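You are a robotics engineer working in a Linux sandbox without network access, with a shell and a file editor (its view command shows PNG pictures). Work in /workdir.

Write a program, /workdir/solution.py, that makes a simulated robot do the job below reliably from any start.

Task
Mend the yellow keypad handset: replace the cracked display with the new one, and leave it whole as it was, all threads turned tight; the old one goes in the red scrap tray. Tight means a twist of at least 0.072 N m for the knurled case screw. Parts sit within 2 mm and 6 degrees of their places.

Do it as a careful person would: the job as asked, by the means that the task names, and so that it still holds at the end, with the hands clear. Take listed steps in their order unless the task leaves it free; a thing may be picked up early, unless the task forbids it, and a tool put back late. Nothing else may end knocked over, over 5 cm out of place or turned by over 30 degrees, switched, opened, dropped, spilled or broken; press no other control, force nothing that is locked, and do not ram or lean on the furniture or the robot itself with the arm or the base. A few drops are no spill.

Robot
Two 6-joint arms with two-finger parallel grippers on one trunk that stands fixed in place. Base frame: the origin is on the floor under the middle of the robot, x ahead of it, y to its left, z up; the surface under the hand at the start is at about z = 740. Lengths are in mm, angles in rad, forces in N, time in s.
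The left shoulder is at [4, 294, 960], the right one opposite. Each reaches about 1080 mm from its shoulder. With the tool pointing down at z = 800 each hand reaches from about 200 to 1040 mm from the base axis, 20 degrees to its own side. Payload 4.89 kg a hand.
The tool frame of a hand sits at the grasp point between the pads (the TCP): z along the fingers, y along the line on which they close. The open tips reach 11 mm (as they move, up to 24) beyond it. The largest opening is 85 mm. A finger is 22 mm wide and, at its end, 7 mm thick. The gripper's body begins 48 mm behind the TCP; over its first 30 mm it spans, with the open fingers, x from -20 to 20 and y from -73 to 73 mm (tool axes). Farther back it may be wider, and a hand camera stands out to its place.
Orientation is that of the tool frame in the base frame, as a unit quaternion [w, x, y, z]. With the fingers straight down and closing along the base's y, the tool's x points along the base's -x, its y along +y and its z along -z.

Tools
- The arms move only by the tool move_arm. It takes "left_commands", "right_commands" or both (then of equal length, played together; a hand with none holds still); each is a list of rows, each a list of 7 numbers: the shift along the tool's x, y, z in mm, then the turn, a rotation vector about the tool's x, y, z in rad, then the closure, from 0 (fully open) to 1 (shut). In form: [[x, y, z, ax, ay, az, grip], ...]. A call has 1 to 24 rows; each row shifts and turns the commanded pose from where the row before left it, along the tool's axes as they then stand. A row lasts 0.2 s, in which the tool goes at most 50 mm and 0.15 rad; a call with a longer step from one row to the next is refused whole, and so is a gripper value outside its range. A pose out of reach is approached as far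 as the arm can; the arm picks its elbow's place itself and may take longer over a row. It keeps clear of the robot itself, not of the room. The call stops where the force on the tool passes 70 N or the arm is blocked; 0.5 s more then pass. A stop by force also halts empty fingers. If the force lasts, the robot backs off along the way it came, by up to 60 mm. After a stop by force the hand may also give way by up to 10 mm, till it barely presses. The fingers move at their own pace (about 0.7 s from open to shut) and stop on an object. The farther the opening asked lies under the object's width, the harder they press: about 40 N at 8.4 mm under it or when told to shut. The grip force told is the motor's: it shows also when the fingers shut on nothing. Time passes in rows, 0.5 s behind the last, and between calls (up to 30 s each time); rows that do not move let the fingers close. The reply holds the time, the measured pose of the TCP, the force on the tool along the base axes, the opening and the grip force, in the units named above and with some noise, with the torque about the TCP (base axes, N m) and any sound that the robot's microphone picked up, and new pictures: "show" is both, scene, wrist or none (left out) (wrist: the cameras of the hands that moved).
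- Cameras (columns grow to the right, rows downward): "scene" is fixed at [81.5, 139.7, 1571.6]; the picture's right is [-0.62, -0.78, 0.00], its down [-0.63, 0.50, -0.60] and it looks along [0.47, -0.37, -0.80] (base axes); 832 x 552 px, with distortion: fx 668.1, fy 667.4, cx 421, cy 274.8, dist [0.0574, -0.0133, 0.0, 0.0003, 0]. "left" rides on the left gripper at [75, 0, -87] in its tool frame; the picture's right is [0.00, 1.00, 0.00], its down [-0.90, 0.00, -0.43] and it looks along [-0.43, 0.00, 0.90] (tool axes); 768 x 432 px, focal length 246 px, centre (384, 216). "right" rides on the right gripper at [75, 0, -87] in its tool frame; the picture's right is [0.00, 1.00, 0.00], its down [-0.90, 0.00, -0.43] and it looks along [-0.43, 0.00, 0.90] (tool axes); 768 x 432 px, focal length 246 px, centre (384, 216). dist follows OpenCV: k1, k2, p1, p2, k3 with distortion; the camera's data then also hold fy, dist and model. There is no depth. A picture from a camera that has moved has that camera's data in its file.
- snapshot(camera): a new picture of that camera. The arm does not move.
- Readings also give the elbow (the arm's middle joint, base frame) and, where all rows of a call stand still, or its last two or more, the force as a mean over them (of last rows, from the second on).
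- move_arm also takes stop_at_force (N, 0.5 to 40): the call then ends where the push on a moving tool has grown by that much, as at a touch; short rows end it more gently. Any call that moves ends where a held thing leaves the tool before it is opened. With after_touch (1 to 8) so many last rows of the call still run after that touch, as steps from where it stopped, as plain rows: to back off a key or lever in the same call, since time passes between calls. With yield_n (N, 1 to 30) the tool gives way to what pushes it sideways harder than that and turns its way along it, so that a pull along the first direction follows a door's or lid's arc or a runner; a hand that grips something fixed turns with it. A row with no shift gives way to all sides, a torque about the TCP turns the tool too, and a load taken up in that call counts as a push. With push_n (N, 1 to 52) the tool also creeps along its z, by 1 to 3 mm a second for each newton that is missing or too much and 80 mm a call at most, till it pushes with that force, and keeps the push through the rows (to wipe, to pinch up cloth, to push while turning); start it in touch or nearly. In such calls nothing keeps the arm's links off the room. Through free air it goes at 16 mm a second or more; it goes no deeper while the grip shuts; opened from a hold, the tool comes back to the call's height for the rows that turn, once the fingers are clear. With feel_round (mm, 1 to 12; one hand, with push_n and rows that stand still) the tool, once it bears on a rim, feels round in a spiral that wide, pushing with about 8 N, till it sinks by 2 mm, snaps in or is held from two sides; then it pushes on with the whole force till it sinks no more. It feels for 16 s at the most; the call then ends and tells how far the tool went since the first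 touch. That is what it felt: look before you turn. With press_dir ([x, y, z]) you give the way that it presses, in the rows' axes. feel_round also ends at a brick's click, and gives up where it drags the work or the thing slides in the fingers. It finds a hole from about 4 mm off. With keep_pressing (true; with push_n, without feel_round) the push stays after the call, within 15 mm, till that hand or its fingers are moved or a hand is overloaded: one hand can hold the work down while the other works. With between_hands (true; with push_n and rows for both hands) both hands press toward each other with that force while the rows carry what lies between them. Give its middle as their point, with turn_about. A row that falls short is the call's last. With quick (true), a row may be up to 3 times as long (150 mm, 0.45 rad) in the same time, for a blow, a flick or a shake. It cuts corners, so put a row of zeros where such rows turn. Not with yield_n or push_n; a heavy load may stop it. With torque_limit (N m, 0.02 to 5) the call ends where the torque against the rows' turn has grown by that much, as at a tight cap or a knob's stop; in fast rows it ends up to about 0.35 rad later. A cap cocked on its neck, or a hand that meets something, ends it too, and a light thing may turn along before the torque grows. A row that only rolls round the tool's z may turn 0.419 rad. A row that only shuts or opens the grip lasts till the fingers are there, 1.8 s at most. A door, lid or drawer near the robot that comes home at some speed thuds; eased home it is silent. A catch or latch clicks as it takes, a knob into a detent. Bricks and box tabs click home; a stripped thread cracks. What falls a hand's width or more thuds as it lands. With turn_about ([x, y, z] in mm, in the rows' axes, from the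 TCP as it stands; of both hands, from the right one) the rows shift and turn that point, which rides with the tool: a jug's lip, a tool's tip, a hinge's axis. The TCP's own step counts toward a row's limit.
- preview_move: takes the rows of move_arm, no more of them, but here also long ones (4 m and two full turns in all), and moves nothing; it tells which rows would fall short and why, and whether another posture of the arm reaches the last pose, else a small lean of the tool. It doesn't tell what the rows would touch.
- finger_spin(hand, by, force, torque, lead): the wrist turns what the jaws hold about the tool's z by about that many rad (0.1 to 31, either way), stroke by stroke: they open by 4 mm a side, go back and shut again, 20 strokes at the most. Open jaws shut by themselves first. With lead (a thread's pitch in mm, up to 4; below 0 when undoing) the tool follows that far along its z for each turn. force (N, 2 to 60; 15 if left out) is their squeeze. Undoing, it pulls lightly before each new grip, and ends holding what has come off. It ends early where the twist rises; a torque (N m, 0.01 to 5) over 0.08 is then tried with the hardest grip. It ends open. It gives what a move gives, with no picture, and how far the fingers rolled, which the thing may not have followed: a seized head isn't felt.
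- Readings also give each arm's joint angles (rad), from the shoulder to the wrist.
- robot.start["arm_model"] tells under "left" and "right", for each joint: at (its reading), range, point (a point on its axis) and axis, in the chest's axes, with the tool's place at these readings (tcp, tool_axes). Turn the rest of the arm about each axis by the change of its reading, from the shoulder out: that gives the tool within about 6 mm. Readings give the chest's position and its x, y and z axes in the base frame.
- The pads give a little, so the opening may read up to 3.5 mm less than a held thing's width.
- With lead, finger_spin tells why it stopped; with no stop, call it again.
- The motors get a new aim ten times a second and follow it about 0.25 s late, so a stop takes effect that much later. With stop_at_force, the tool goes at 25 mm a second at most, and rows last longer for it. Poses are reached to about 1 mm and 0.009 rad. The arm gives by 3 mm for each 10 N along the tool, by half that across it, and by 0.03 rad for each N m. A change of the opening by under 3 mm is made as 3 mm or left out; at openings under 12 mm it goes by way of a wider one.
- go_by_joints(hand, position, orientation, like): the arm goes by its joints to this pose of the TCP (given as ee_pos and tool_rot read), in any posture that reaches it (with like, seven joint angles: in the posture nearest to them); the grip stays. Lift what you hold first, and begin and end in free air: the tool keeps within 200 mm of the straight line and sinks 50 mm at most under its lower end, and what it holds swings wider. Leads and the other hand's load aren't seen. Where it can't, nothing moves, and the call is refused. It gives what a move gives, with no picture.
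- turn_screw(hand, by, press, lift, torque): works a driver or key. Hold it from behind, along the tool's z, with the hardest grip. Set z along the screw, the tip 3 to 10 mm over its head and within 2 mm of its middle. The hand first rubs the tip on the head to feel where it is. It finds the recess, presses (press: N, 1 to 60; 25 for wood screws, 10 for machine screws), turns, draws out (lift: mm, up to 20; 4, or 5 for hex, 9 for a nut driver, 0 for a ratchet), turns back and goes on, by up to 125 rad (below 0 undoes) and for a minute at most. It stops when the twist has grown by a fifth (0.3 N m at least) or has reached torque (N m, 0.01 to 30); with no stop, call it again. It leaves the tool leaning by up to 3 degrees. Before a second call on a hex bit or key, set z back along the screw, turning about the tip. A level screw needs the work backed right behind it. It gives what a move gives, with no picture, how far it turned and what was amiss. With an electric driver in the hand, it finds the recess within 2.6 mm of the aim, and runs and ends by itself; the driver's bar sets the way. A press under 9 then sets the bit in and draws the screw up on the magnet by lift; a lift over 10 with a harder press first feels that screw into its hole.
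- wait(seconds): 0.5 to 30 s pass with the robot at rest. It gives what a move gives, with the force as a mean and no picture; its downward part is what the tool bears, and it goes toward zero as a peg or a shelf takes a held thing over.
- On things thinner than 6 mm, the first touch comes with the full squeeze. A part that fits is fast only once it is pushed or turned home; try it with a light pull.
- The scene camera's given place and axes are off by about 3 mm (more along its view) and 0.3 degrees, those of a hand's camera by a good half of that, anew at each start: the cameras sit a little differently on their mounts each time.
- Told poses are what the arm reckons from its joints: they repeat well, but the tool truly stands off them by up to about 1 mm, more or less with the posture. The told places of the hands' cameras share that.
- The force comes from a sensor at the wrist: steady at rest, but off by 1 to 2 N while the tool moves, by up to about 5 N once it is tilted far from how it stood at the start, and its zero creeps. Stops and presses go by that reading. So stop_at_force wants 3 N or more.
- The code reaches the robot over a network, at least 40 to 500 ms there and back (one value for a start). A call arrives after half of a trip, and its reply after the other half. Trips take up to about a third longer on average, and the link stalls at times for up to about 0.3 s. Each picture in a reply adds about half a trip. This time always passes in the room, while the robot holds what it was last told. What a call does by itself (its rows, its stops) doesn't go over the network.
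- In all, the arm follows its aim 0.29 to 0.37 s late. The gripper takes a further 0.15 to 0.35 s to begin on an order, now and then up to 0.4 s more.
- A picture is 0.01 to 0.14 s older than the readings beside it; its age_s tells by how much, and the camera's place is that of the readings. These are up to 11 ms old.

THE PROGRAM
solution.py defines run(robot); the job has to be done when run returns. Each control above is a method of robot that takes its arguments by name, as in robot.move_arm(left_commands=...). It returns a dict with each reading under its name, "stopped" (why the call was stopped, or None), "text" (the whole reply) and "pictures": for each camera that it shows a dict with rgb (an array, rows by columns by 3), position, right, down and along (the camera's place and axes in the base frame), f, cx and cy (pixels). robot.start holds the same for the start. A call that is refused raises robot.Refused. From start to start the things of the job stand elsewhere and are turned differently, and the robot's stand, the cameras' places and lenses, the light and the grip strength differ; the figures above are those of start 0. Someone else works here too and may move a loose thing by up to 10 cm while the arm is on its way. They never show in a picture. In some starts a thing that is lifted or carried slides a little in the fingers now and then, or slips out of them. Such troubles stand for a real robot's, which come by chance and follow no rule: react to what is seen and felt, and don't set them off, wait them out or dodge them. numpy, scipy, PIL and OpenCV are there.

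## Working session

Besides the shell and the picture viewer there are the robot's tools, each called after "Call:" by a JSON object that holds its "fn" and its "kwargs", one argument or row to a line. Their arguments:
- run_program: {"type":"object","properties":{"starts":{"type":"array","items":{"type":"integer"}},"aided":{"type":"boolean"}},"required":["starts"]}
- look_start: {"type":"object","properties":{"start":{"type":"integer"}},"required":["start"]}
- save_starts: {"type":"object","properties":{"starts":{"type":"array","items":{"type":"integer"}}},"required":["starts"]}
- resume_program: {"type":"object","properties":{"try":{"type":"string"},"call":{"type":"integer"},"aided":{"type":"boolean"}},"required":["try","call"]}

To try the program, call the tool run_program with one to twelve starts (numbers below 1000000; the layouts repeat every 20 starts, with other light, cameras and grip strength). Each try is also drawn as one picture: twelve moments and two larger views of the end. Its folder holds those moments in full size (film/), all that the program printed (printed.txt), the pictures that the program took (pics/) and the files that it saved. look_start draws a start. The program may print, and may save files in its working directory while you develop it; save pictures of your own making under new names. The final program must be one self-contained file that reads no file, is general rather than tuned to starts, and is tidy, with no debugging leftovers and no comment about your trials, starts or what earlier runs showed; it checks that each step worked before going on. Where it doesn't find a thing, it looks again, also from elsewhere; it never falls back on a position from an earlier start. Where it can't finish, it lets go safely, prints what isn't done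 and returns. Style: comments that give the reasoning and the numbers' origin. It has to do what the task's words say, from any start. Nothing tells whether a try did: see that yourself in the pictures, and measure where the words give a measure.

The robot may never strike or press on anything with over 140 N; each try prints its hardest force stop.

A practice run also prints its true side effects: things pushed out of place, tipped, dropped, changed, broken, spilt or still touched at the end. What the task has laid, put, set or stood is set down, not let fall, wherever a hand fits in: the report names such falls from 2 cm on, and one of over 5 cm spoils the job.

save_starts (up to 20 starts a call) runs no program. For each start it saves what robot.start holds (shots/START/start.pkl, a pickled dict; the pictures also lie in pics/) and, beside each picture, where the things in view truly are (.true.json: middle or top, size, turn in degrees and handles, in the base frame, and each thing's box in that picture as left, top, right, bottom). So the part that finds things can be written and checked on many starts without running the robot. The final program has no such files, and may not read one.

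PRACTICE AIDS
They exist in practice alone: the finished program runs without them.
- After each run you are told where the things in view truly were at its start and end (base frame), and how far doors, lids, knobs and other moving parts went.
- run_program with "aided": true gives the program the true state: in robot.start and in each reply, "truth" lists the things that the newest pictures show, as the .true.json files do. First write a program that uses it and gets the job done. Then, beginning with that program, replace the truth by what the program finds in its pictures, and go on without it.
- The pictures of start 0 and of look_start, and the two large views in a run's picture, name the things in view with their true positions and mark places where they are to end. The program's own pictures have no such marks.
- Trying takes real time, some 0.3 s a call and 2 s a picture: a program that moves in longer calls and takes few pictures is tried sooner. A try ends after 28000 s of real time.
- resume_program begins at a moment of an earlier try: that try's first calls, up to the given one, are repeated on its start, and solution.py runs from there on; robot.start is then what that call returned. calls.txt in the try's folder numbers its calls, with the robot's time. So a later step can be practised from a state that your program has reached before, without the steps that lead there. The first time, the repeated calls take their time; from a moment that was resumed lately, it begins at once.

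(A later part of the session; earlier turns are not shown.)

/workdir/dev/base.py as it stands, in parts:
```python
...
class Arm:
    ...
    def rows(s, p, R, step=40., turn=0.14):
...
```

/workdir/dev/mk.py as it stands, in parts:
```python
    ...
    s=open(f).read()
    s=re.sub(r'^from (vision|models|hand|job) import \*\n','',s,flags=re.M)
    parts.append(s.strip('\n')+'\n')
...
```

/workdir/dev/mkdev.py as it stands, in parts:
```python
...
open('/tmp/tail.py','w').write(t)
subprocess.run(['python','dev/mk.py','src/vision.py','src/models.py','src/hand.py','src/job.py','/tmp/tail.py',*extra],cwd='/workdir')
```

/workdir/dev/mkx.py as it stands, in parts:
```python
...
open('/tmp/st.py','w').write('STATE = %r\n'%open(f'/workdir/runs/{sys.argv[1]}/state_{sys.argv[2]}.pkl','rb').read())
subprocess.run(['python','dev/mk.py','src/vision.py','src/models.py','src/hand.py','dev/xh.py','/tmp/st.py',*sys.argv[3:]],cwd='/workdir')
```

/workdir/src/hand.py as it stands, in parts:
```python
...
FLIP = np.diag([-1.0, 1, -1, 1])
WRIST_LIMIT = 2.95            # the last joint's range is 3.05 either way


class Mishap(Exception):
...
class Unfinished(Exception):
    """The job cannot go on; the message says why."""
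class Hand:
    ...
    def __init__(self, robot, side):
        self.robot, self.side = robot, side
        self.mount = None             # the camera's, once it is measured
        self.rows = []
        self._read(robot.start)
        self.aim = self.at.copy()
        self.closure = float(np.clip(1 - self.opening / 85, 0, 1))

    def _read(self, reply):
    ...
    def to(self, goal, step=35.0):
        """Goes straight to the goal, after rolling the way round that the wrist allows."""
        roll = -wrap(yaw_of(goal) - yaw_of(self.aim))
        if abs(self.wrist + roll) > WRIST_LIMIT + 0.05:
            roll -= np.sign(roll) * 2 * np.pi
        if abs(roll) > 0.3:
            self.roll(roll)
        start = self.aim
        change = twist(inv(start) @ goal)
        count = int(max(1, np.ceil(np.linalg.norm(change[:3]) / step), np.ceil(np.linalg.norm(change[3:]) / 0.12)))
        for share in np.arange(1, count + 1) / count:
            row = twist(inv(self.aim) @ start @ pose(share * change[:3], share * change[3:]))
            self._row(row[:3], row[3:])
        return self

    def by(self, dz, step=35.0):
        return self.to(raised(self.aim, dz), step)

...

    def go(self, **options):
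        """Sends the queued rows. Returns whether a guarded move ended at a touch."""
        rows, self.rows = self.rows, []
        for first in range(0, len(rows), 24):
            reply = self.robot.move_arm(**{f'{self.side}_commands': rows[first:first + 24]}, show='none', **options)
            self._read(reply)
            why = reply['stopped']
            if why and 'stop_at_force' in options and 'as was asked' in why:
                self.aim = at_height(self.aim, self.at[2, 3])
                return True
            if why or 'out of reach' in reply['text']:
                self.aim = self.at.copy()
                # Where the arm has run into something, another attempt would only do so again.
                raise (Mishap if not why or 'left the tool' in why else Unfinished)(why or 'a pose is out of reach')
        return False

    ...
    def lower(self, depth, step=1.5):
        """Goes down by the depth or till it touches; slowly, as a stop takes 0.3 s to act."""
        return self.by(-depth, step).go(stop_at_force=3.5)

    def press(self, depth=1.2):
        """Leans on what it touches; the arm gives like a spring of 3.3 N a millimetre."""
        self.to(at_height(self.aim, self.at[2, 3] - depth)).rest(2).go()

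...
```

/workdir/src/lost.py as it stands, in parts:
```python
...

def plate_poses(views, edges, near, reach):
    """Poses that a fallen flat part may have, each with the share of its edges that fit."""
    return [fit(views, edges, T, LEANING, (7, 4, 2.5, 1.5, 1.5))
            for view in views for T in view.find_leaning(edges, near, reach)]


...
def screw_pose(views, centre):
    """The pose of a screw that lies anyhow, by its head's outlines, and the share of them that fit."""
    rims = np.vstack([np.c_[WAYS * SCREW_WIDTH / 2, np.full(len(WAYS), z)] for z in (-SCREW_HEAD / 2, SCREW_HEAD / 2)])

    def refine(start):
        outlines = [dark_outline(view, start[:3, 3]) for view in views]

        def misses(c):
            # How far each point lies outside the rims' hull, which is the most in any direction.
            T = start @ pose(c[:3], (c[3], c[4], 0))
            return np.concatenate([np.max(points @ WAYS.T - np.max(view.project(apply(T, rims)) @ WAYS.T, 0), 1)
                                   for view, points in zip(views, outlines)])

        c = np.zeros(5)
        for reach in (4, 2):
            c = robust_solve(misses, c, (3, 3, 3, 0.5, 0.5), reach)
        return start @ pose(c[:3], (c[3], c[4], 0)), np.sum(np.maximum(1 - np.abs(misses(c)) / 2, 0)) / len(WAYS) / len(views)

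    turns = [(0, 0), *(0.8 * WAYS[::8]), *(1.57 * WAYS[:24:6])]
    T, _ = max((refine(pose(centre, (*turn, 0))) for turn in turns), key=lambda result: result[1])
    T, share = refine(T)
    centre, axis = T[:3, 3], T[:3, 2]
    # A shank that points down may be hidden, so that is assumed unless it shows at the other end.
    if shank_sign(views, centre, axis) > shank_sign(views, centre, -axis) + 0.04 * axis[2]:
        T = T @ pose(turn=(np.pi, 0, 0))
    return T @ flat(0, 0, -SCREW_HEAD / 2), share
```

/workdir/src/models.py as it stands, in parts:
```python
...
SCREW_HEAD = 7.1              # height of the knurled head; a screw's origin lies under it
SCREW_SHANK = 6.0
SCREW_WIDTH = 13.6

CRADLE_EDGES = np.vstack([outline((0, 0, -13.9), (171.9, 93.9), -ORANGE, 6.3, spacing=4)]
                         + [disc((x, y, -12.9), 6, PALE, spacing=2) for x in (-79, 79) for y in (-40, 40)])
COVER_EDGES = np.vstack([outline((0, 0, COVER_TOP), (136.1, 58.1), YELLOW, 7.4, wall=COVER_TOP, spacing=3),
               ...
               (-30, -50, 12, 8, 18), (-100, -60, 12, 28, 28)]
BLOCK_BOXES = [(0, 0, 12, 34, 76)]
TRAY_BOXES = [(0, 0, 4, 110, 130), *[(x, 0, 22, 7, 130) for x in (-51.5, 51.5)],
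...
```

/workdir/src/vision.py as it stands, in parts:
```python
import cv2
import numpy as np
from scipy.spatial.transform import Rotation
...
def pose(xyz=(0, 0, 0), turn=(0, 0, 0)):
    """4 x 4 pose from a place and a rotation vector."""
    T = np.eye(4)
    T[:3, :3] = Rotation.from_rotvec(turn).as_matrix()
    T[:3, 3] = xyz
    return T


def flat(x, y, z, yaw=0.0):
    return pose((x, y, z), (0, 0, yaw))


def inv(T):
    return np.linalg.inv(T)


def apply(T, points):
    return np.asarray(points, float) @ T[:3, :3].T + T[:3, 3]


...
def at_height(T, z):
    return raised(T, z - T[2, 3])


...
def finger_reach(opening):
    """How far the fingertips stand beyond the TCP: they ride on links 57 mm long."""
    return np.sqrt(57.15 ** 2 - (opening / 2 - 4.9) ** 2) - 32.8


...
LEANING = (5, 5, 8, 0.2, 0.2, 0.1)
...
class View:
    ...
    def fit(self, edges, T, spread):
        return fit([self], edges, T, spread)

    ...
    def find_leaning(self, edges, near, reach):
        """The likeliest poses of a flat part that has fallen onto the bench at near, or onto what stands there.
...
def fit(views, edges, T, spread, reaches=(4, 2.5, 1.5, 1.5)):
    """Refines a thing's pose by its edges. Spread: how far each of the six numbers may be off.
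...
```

View /tmp/m.png

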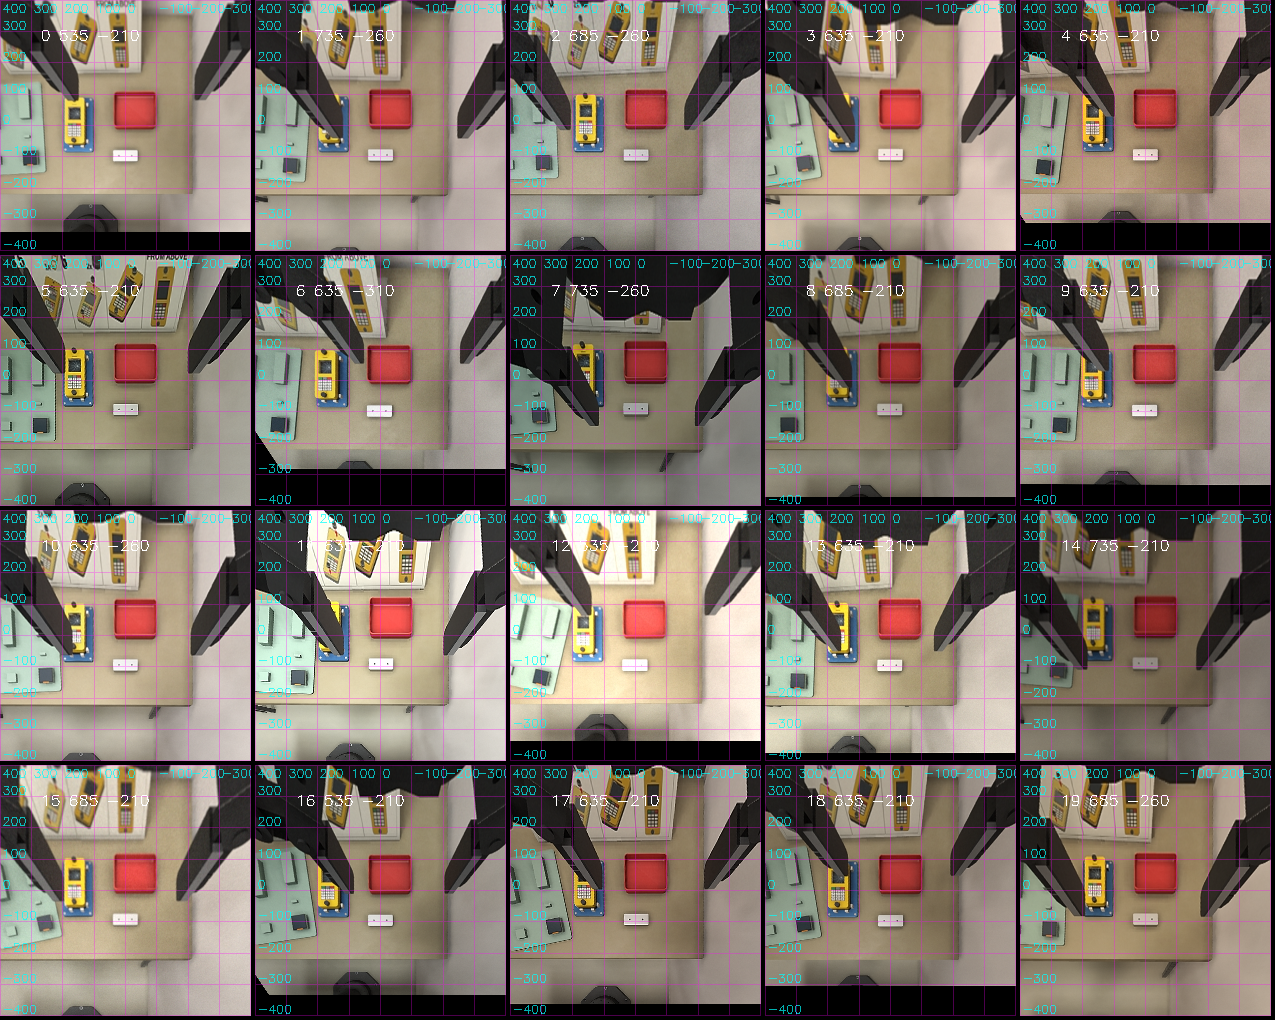

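```bash
cd /workdir; grep -l "hunt" runs/*/debug.txt | wc -l; ls runs/*/debug.txt | wc -l; for f in $(grep -l "hunt" runs/*/debug.txt); do echo "$f: $(grep -m1 -B8 hunt $f | grep '>>>' | tail -1 | cut -c1-140) | $(grep -m1 hunt $f | cut -c1-90)"; done; grep -h "left the tool" runs/04*/debug.txt | cut -c1-330
```

```text
9
71
runs/011_start22/debug.txt:  | #59 t=159.8 hunt<enter<stow n=2 [585.10 -410.70 812.00 | 0 -0 0] F=[-0.5, 0.6, -0.3] Tz=-0
runs/047_start40/debug.txt:  | #87 t=217.7 hunt<locate<pick n=3 [585.30 -83.70 861.90 | -4 0 -2] F=[1.3, 0.3, -0.3] Tz=-0
runs/051_start61/debug.txt:  | #99 t=244.7 hunt<locate<sits n=3 [762.10 -32.80 862.10 | 6 -2 2] F=[0.0, 0.4, 0.4] Tz=0.0 
runs/051_start63/debug.txt:  | #80 t=215.5 hunt<locate<pick n=3 [639.60 -119.90 861.60 | -6 2 -8] F=[-0.5, 0.8, -0.2] Tz=
runs/051_start64/debug.txt:  | #99 t=235.0 hunt<locate<sits n=3 [663.40 41.30 861.40 | 2 2 -2] F=[0.0, -0.4, 0.2] Tz=-0.0
runs/051_start65/debug.txt:  | #89 t=219.9 hunt<locate<pick n=3 [634.70 -210.50 862.00 | 0 0 2] F=[0.2, -0.3, 0.3] Tz=0.0
runs/051_start70/debug.txt:  | #87 t=212.0 hunt<locate<pick n=3 [634.90 -259.80 862.20 | -4 -6 4] F=[-0.2, -0.1, -0.2] Tz
runs/052_start66/debug.txt:  | #114 t=253.4 hunt<locate<pick n=3 [655.10 -310.10 861.80 | -6 2 -2] F=[-0.1, 0.0, -0.6] Tz
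runs/052_start71/debug.txt:  | #114 t=251.2 hunt<locate<pick n=3 [654.80 -210.20 862.10 | 2 -4 2] F=[0.1, 0.0, -0.2] Tz=-
#84 t=212.5 bring<put<move n=13 [580.40 -84.00 801.00 | 2 -6 48] F=[0.7, -0.1, 0.3] Tz=-0.01 w=39.0 ff=0.1 q7=0.309 ['stopped in row 11 (right hand): the held thing left the tool; the commanded pose is now the measured one']
>>> retainer: stopped in row 11 (right hand): the held thing left the tool; the commanded pose is now the measured one
#95 t=243.4 bring<put<move n=13 [693.60 -389.50 803.30 | 4 352 8] F=[-1.1, 0.1, -0.1] Tz=0.03 w=33.3 ff=0.0 q7=-0.147 ['stopped in row 13 (right hand): the held thing left the tool; the commanded pose is now the measured one']
>>> cracked display: stopped in row 13 (right hand): the held thing left the tool; the commanded pose is now the measured one
#31 t=95.3 bring<enter_block<park n=16 [534.40 -479.40 813.30 | 2 -0 2] F=[0.0, -0.4, 0.1] Tz=-0.01 w=0.0 ff=31.5 q7=-0.412 ['stopped in row 16 (right hand): the held thing left the tool; the commanded pose is now the measured one']
>>> lower screw: stopped in row 16 (right hand): the held thing left the tool; the commanded pose is now the measured one
```

```bash
cd /workdir; grep -B12 -m1 hunt runs/011_start22/debug.txt | cut -c1-260; cat runs/011_start22/printed.txt | head; echo; for f in runs/051_start61 runs/051_start64; do grep -B6 -m1 hunt $f/debug.txt | cut -c1-260; echo; done
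```

```text
#53 t=143.2 unscrew<stow<take_out_screws n=16 [746.50 -260.40 800.10 | 0 0 2993] F=[-0.7, 0.4, 2.6] Tz=-0.01 w=13.2 ff=42.4 q7=-2.957 
#54 t=147.4 unscrew<stow<take_out_screws n=16 [746.30 -260.30 799.20 | -3 -0 -2915] F=[-0.1, 0.4, 0.3] Tz=-0.01 w=22.4 ff=0.1 q7=2.953 
#55 t=151.9 unscrew<stow<take_out_screws n=16 [746.50 -260.30 799.70 | 0 6 2991] F=[0.3, 0.3, 0.4] Tz=-0.03 w=13.6 ff=41.7 q7=-2.953 
#56 t=153.8 unscrew<stow<take_out_screws n=6 [746.50 -260.20 802.70 | 0 3 2989] F=[0.0, 0.24, -0.57] Tz=-0.02 w=13.6 ff=41.8 q7=-2.951 
#57 t=158.5 enter<stow<take_out_screws n=20 [585.50 -391.00 811.90 | 0 -0 -2] F=[0.2, 0.5, -0.3] Tz=-0.02 w=13.6 ff=41.6 q7=-0.201 
#58 PIC look<look<enter<stow<take_out_screws
      truth: new display 560,-123,752 y2 t0; lay retainer 685,-260,762 y0 t0; keypad 657,-260,767 y0 t0;  front cover 685,-260,762 y0 t0; d case screw 585,-425,746 y60 t0; d case screw 586,-391,783 y59 t0; cked display 705,-260,762 y0 t0; screw block 585,-405,
      fit BLOCK_EDGES ['LEVEL'] [584.55 -410.81 740.06 | 0 -0 -9] q=0.00 d=[-0.74 0.19 -0.00 | 0 -0 -3]
      fit BLOCK_EDGES ['LEVEL'] [584.55 -410.81 740.06 | 0 -0 -9] q=0.00 d=[-0.74 0.19 -0.00 | 0 -0 -3]
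      fit BLOCK_EDGES ['LOOSE'] [583.76 -410.51 739.34 | -15 -11 1] q=0.00 d=[-0.79 0.29 -0.72 | -15 -11 9]
      fit BLOCK_EDGES ['LEVEL'] [585.17 -405.21 740.06 | 0 -0 -4] q=0.18 d=[-0.11 -0.21 -0.00 | 0 -0 1]
      fit BLOCK_EDGES ['LOOSE'] [582.79 -404.66 744.58 | 37 -26 -9] q=0.22 d=[-2.38 0.53 4.52 | 37 -26 -5]
#59 t=159.8 hunt<enter<stow n=2 [585.10 -410.70 812.00 | 0 -0 0] F=[-0.5, 0.6, -0.3] Tz=-0.01 w=13.6 ff=42.1 q7=-0.239 
done: find the handset and the fixtures
done: gauge the camera and the height
stopped: the screw block is not to be found. Not done: take out the case screws; lift off cover and retainer; put the cracked display in the scrap tray; fit the new display; put back retainer, keypad and earpiece; put back the cover; turn the case screws tight

      fit COVER_EDGES ['LEVEL'] [771.33 -37.57 745.07 | -0 0 3108] q=0.18 d=[-0.29 -0.27 0.01 | 0 0 -11]
      fit COVER_EDGES ['LEVEL'] [752.75 0.66 744.07 | -0 -0 1504] q=0.16 d=[-0.10 -2.30 0.01 | -0 0 -7]
      fit COVER_EDGES ['LEVEL'] [803.86 -67.23 740.05 | -0 -0 -1653] q=0.25 d=[-1.21 -0.09 -0.01 | -0 -0 42]
      fit COVER_EDGES ['LEVEL'] [762.87 -31.31 762.08 | 0 -0 -68] q=0.30 d=[-0.98 1.70 0.02 | 0 -0 1]
      fit COVER_EDGES ['LOOSE'] [762.72 -36.46 755.69 | 37 41 3067] q=0.43 d=[5.40 -0.03 6.63 | 27 -23 -35]
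      fit COVER_EDGES ['LEVEL'] [766.47 -38.19 749.06 | 0 -0 -68] q=0.25 d=[-1.59 -1.56 0.00 | -0 -0 -29]
#99 t=244.7 hunt<locate<sits n=3 [762.10 -32.80 862.10 | 6 -2 2] F=[0.0, 0.4, 0.4] Tz=0.0 w=68.8 ff=0.0 q7=0.332 

      fit COVER_EDGES ['LEVEL'] [679.32 44.97 745.06 | -0 -0 -126] q=0.27 d=[-0.07 2.05 0.00 | -0 -0 26]
      fit COVER_EDGES ['LEVEL'] [700.77 3.16 744.07 | 0 -0 -1693] q=0.24 d=[1.03 -0.92 0.01 | 0 0 2]
      fit COVER_EDGES ['LEVEL'] [702.82 3.86 740.06 | -0 -0 -1699] q=0.20 d=[-0.39 -0.31 -0.00 | -0 -0 15]
      fit COVER_EDGES ['LEVEL'] [661.18 40.72 762.07 | -0 -0 3039] q=0.22 d=[1.16 0.90 0.00 | -0 0 22]
      fit COVER_EDGES ['LOOSE'] [664.10 38.11 756.60 | 78 26 3003] q=0.43 d=[5.09 -1.73 7.54 | 21 -50 -12]
      fit COVER_EDGES ['LEVEL'] [667.64 35.90 749.06 | -0 -0 -126] q=0.26 d=[-1.31 -0.02 -0.00 | -0 -0 0]
#99 t=235.0 hunt<locate<sits n=3 [663.40 41.30 861.40 | 2 2 -2] F=[0.0, -0.4, 0.2] Tz=-0.01 w=69.2 ff=0.1 q7=0.476 
```

```bash
cd /workdir; grep -l "does not stand" runs/04[4-9]*/printed.txt; for f in $(grep -l "does not stand" runs/04[7-9]*/printed.txt); do d=$(dirname $f); grep -B16 -m1 "does not stand" $d/debug.txt | cut -c1-330; done; grep -h "stands" runs/047*/debug.txt | grep -v PIC | grep -v "^#" | head -30; grep -h FALLEN runs/05[12]*/printed.txt | grep screw | grep -o "'tilt': [0-9]*" | sort | uniq -c
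```

```text
runs/046_start34/printed.txt
runs/047_start52/printed.txt
#190 PIC look<bring<insert<fasten<fasten_screws
      truth: new display 555,-210,762 y0 t0; lay retainer 536,-210,762 y0 t0; keypad 508,-210,767 y0 t0;  front cover 536,-210,762 y0 t0; d case screw 475,-210,768 y-52 t0; d case screw 597,-210,781 y-39 t0; cked display 576,-390,744 y0 t0; handset body 535,-210,752 y0 t0; d scrap tray 575,-390,740 y0 t0; spares board 508,-35,74
      fit SCREW_EDGES ['UPRIGHT'] [596.67 -209.93 786.55 | 0 0 -1564] q=0.93 d=[0.23 0.07 -0.00 | -0 0 -0]
      fit COVER_EDGES ['LEVEL'] [535.42 -210.32 761.86 | -0 0 4] q=0.97 d=[-0.16 -0.39 0.10 | -0 0 -3]
>>>    insert [  0.23   0.07 -25.85]
#191 t=476.0 settle<insert<fasten n=3 [596.80 -210.00 805.20 | 2 -2 -1565] F=[-0.5, 1.0, 0.4] Tz=0.0 w=13.7 ff=37.7 q7=1.703 
#192 t=477.7 settle<insert<fasten n=3 [596.80 -210.00 805.00 | 0 -0 -1565] F=[-1.7, 0.4, 0.8] Tz=-0.02 w=13.7 ff=37.6 q7=1.703 
#193 t=479.4 settle<insert<fasten n=3 [596.80 -210.00 805.30 | -0 -2 -1571] F=[-1.4, 0.1, 0.9] Tz=-0.01 w=13.7 ff=37.9 q7=1.71 
#194 t=481.0 settle<insert<fasten n=3 [596.80 -210.00 805.40 | 0 -2 -1569] F=[-0.8, 0.3, 0.7] Tz=-0.01 w=13.7 ff=38.0 q7=1.709 
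#195 t=482.7 settle<insert<fasten n=3 [596.60 -209.80 805.60 | 0 9 -1565] F=[-1.1, 0.3, 0.4] Tz=0.0 w=13.7 ff=37.6 q7=1.702 
#196 t=485.2 visit<stands<fasten n=5 [595.70 -210.40 812.40 | 2 -2 -1565] F=[-1.8, -0.3, 0.6] Tz=-0.01 w=22.0 ff=0.1 q7=1.703 
#197 PIC look<look<visit<stands<fasten
      truth: new display 556,-210,762 y0 t0; lay retainer 536,-210,762 y0 t0; keypad 508,-210,767 y0 t0; iece capsule 583,-210,767 y0 t0;  front cover 536,-210,762 y0 t0; d case screw 475,-210,768 y-52 t0; d case screw 680,-292,737 y68 t90; cked display 576,-390,744 y0 t0; handset body 535,-210,752 y0 t0; d scrap tray 575,-390,7
      fit COVER_EDGES ['LEVEL'] [535.48 -210.42 761.86 | -0 0 5] q=0.97 d=[0.06 -0.09 0.10 | -0 0 0]
      fit HEAD_EDGES ['UPRIGHT'] [596.48 -210.30 776.06 | -0 0 5] q=0.15 d=[-0.00 -0.16 0.00 | -0 0 -0]
>>>    stands [-0.   -0.16  2.8 ] 0.1484375
>>> upper screw: it does not stand in its hole
>>>    stands [ 0.68 -0.07  2.8 ] 0.8046875
>>>    stands [ 0.15 -0.15  2.8 ] 0.7890625
>>>    stands [ 0.78  0.38 -0.  ] 0.8359375
>>>    stands [ 0.4 -0.5  2.8] 0.7734375
>>>    stands [-0.24 -0.44  2.8 ] 0.765625
>>>    stands [ 0.49  0.04 -0.  ] 0.8203125
>>>    stands [ 0.13 -0.11  2.8 ] 0.7734375
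>>>    stands [-0.6   0.13  2.8 ] 0.765625
>>>    stands [ 0.17  0.32 -0.  ] 0.765625
>>>    stands [-0.21 -0.15  2.8 ] 0.7421875
>>>    stands [-0.73 -0.11  2.8 ] 0.8125
>>>    stands [-0.26  0.24 -0.  ] 0.7578125
>>>    stands [ 0.53 -0.39  2.8 ] 0.78125
>>>    stands [ 0.14 -0.47  2.8 ] 0.8359375
>>>    stands [ 0.62 -0.13 -0.  ] 0.828125
>>>    stands [0.49 0.03 2.8 ] 0.7734375
>>>    stands [ 0.07 -0.12  2.8 ] 0.75
>>>    stands [ 0.47  0.32 -0.  ] 0.765625
>>>    stands [ 0.06 -0.03  2.8 ] 0.7578125
>>>    stands [-0.45 -0.12  2.8 ] 0.7890625
>>>    stands [ 0.24  0.28 -0.  ] 0.78125
>>>    stands [-0.13  0.02  2.8 ] 0.7734375
>>>    stands [-0.   -0.16  2.8 ] 0.1484375
>>>    stands [0.23 0.13 2.8 ] 0.140625
>>>    stands [0.64 0.36 2.8 ] 0.15625
>>>    stands [-0.25 -0.14  2.8 ] 0.8046875
>>>    stands [-0.73 -0.05  2.8 ] 0.8203125
>>>    stands [-0.11  0.26 -0.  ] 0.8203125
     19 'tilt': 0
      1 'tilt': 107
      1 'tilt': 11
      4 'tilt': 180
      2 'tilt': 48
     15 'tilt': 90
```

```bash
cd /workdir/dev; cp -r ../src ../src_bak_053; timeout 560 python t_screw.py 051 052 2>&1 | cut -c1-190
```

```text
62051 l [ 599. -350.  747.] t180 0.53/0.60 0.51/0.44 0.45/0.21 0.44/0.20 0.39/0.32 -> d=[-43.9  89.5   0.3] tilt 91  0.2+0.7s
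62051 u [ 555. -261.  747.] t90 *0.80/0.81 *0.77/0.81 0.56/0.39 0.55/0.37 0.54/0.33 -> d=[0.2 0.3 0.1] tilt 90  0.2+0.7s
63051 l [ 565. -310.  747.] t180 *0.75/0.71 *0.60/0.71 0.50/0.31 0.45/0.43 0.43/0.33 -> d=[-0.3 -0.4 -0.2] tilt 176  0.2+0.7s
65051 u [ 630. -291.  745.] t48 *0.78/0.76 *0.77/0.76 0.49/0.56 0.48/0.54 0.45/0.38 -> d=[-0.3 -0.3  0.7] tilt 52  0.2+0.7s
66051 l [ 539. -445.  759.] t0 *0.74/0.75 *0.64/0.75 0.43/0.29 0.43/0.25 0.40/0.32 -> d=[ 0.8  0.2 -0.8] tilt 5  0.2+0.7s
66051 u [ 636. -364.  747.] t11 *0.62/0.74 0.61/0.31 0.58/0.43 0.55/0.71 0.52/0.46 -> d=[ 0.4 -1.1  0.3] tilt 25  0.2+0.7s
69051 u [ 652. -299.  747.] t90 *0.75/0.79 *0.73/0.79 0.50/0.41 0.49/0.44 0.47/0.47 -> d=[-0.2  0.2 -0.3] tilt 91  0.2+0.7s
70051 u [ 608. -339.  747.] t90 *0.78/0.76 *0.75/0.76 0.46/0.44 0.46/0.37 0.45/0.45 -> d=[-0.6  0.4 -0.4] tilt 91  0.2+0.7s
71051 u [ 566. -331.  747.] t0 *0.52/0.75 *0.52/0.75 0.47/0.42 0.47/0.33 0.40/0.41 -> d=[ 0.5 -0.  -0.8] tilt 4  0.2+0.7s
60052 l [ 445. -326.  757.] t48 *0.80/0.62 *0.75/0.64 0.52/0.29 0.41/0.24 0.40/0.47 -> d=[0.5 0.2 1.7] tilt 48  0.2+0.7s
60052 u [ 479. -303.  747.] t0 *0.69/0.74 *0.65/0.73 0.46/0.23 0.44/0.35 0.42/0.31 -> d=[ 1.8 -0.1  0.6] tilt 7  0.2+0.7s
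61052 l [ 630. -328.  747.] t90 *0.77/0.82 *0.75/0.82 0.54/0.22 0.49/0.30 0.42/0.42 -> d=[-0.1 -0.2  0.1] tilt 90  0.2+0.7s
61052 u [ 735. -365.  747.] t180 *0.56/0.51 0.52/0.42 *0.51/0.52 0.49/0.32 0.46/0.39 -> d=[-0.   0.1  0.7] tilt 174  0.2+0.7s
62052 l [ 557. -334.  747.] t90 *0.79/0.77 *0.77/0.77 0.46/0.41 0.45/0.45 0.44/0.36 -> d=[ 0.4 -0.3 -0.1] tilt 90  0.2+0.7s
62052 u [ 669. -321.  747.] t0 *0.57/0.78 *0.55/0.78 0.55/0.45 0.53/0.40 0.50/0.45 -> d=[ 0.6 -0.1 -0.3] tilt 1  0.2+0.7s
63052 l [ 563. -299.  747.] t90 *0.79/0.73 *0.77/0.73 0.50/0.32 0.43/0.29 0.41/0.34 -> d=[-0.6 -0.3 -0.9] tilt 94  0.2+0.7s
63052 u [ 673. -210.  774.] t107 0.63/0.38 0.60/0.39 0.52/0.38 0.50/0.40 0.45/0.31 -> d=[ -3.8 -15.8  -3.4] tilt 76  0.2+0.7s
66052 l [ 544. -444.  759.] t90 *0.74/0.73 *0.70/0.75 0.41/0.23 0.41/0.34 0.39/0.31 -> d=[ 0.6  0.3 -0.1] tilt 91  0.1+0.7s
66052 u [ 629. -397.  747.] t90 *0.77/0.72 *0.73/0.73 0.47/0.40 0.46/0.53 0.45/0.32 -> d=[0.3 0.5 0.2] tilt 90  0.2+0.7s
67052 l [ 726. -315.  747.] t90 *0.70/0.64 *0.65/0.63 0.58/0.42 0.56/0.34 0.52/0.51 -> d=[-0.6 -0.3 -0.4] tilt 91  0.2+0.7s
67052 u [ 615. -316.  747.] t90 *0.79/0.78 *0.76/0.78 0.50/0.28 0.47/0.41 0.45/0.46 -> d=[-0.7 -0.8 -0.9] tilt 90  0.2+0.7s
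68052 l [ 652. -339.  747.] t90 *0.68/0.63 *0.66/0.64 0.47/0.43 0.46/0.46 0.42/0.38 -> d=[ 0.7 -0.4 -0.2] tilt 85  0.1+0.7s
68052 u [ 583. -315.  747.] t90 *0.71/0.65 *0.60/0.66 0.44/0.42 0.43/0.20 0.42/0.48 -> d=[ 0.5 -0.1 -0.1] tilt 90  0.2+0.7s
69052 l [ 543. -351.  759.] t90 *0.73/0.78 *0.71/0.78 0.41/0.30 0.39/0.30 0.38/0.39 -> d=[-0.3  0.2 -0.6] tilt 91  0.1+0.7s
69052 u [ 667. -235.  780.] t180 0.57/0.39 *0.56/0.62 0.55/0.53 0.54/0.38 0.53/0.38 -> d=[-0.3 -0.6  0.3] tilt 178  0.2+0.7s
70052 l [ 572. -281.  780.] t90 *0.79/0.63 *0.69/0.66 0.55/0.36 0.47/0.35 0.46/0.48 -> d=[-0.1  0.5 -0.8] tilt 87  0.2+0.7s
71052 l [ 573. -215.  780.] t0 *0.69/0.69 *0.59/0.65 0.58/0.36 0.57/0.38 0.46/0.45 -> d=[ 0.2  0.6 -0.2] tilt 18  0.2+0.7s
71052 u [ 571. -310.  747.] t0 *0.69/0.83 *0.63/0.81 0.47/0.32 0.42/0.31 0.42/0.31 -> d=[ 0.5  0.  -0.4] tilt 2  0.2+0.7s
```

```bash
cd /workdir; python - <<'E'
import re
p='src/hand.py'; s=open(p).read()
s=s.replace('''WRIST_LIMIT = 2.95            # the last joint's range is 3.05 either way
''','''WRIST_LIMIT = 2.95            # the last joint's range is 3.05 either way
WRIST = (0, 0, 242)           # where the wrist's axes meet, seen from the TCP; from the arm's model
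''')
s=s.replace('''        self.rows = []
        self._read(robot.start)''','''        self.right_limit = -np.inf    # the wrist stays left of this y
        self.rows = []
        self._read(robot.start)''')
s=s.replace('''        """Goes straight to the goal, after rolling the way round that the wrist allows."""
''','''        """Goes straight to the goal, after rolling the way round that the wrist allows."""
        if apply(goal, WRIST)[1] < min(self.right_limit, apply(self.aim, WRIST)[1] - 5):
            raise Unfinished('the arm would come too near the wall')
''')
s=s.replace('''    def go(self, **options):''','''    def reaches(self, goal):
        """Whether the arm can get to the goal from above; with the tool leaning, the robot's body may be in its way."""
        trial = copy.copy(self)
        trial.rows = []
        trial.to(at_height(goal, self.aim[2, 3]), 500).to(goal, 500)
        return 'fall short' not in self.robot.preview_move(**{f'{self.side}_commands': trial.rows[:24]})['text']

    def go(self, **options):''')
s=s.replace('''    def press(self, depth=1.2):''','''    def land(self, height):
        """Goes down to that height, to about 0.4 mm. False if something is in the way."""
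        depth, allowed = self.aim[2, 3] - height, 0.4
        while not self.lower(depth, 2.7):
            miss = self.at[2, 3] - height
            if abs(miss) < allowed:
                return True
            # Steps under 1 mm are ignored by the arm, so it lands anew.
            self.by(2)
            depth, allowed = 2 + miss / 2, allowed + 0.1
        return False

    def press(self, depth=1.2):''')
open(p,'w').write(s)

p='src/vision.py'; s=open(p).read()
s=s.replace('import cv2\n','import copy\n\nimport cv2\n',1)
s=s.replace('''def inv(T):''','''def pitched(angle):
    return pose(turn=(0, angle, 0))


def inv(T):''',1)
open(p,'w').write(s)

p='src/lost.py'; s=open(p).read()
s=s.replace('''def plate_poses(views, edges, near, reach):
    """Poses that a fallen flat part may have, each with the share of its edges that fit."""
    return [fit(views, edges, T, LEANING, (7, 4, 2.5, 1.5, 1.5))
            for view in views for T in view.find_leaning(edges, near, reach)]
''','''def best_of(results):
    return max(results, key=lambda result: result[1])


def plate_pose(views, edges, near, reach):
    """The pose of a flat part that has fallen, and the share of its edges that fit."""
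    return best_of(fit(views, edges, T, LEANING, (7, 4, 2.5, 1.5, 1.5))
                   for view in views for T in view.find_leaning(edges, near, reach))
''')
s=s.replace('''    T, _ = max((refine(pose(centre, (*turn, 0))) for turn in turns), key=lambda result: result[1])
    T, share = refine(T)
''','''    T, share = refine(best_of(refine(pose(centre, (*turn, 0))) for turn in turns)[0])
''')
s=s.replace('''        T = T @ pose(turn=(np.pi, 0, 0))
    return T @ flat(0, 0, -SCREW_HEAD / 2), share
''','''        T = T @ pitched(np.pi)
    # A screw rests on its tip, on tip and rim, on its side or on its head; small tilts are the fit's scatter.
    if abs(axis[2]) > 0.9:
        T = pose(centre) @ pitched(np.pi * (T[2, 2] < 0))
    return T @ inv(HEAD_MIDDLE), share


def hand_outline(width):
    """Points on fingers, links and camera while the hand closes on that width, with a margin."""
    fingers = [(x, side * (opening / 2 + dy), dz - finger_reach(opening))
               for opening in (width, width + 11) for side in (-1, 1) for x in (-12, -6, 0, 6, 12)
               for dy, dz in ((0, 0), (8, 0), (0, 12), (8, 12), (0, 26), (8, 26), (4, 42), (26, 42))]
    return np.array(fingers + [(-100, y, 67) for y in (-25, 25)])


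def enters_hole(held):
    """Whether a screw that is held so can be stood in a hole: the shank must show 3 mm below the fingers."""
    corners = apply(inv(held), [(x, 0, -finger_reach(SCREW_WIDTH)) for x in (-11, 11)])
    return held[2, 2] > 0.9 and corners[:, 2].min() > 3 - SCREW_SHANK


def laying_pitch(held):
    """The hand's pitch that sets a screw down as upright as can be, in a pose in which it rests.

    Camera down, the hand can pitch by 0.45 rad before the camera nears the bench; camera up, by 0.87.
    """
    x, y, z = held[:3, 2]
    lean = np.arctan2(x, z)
    rest = 0 if enters_hole(held) else SCREW_LEAN if abs(lean) < 1.75 else np.pi / 2
    return np.clip(np.copysign(rest, lean) - lean, -0.45, 0.87) if abs(y) < 0.5 else 0.0
''')
open(p,'w').write(s)

p='src/models.py'; s=open(p).read()
s=s.replace('''SCREW_WIDTH = 13.6
''','''SCREW_WIDTH = 13.6
SCREW_LEAN = 0.84             # the tilt of a screw that rests on its tip and its head's rim
HEAD_MIDDLE = flat(0, 0, SCREW_HEAD / 2)
''')
s=s.replace('''BLOCK_BOXES =''','''RIDER_BOXES = [(-28, 0, 12.2, 42, 42), (47, 0, 9, 9, 22)]   # keypad and earpiece, on the retainer
BLOCK_BOXES =''')
open(p,'w').write(s)
E
sed -i 's/(vision|models|hand|job)/(vision|models|lost|hand|things|job)/' dev/mk.py
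sed -i "s#'src/models.py','src/hand.py','src/job.py'#'src/models.py','src/lost.py','src/hand.py','src/things.py','src/job.py'#" dev/mkdev.py; cat dev/mkx.py
```

```text
"""python dev/mkx.py run state_call x.py : experiment build with STATE"""
import sys,subprocess
open('/tmp/st.py','w').write('STATE = %r\n'%open(f'/workdir/runs/{sys.argv[1]}/state_{sys.argv[2]}.pkl','rb').read())
subprocess.run(['python','dev/mk.py','src/vision.py','src/models.py','src/hand.py','dev/xh.py','/tmp/st.py',*sys.argv[3:]],cwd='/workdir')
```

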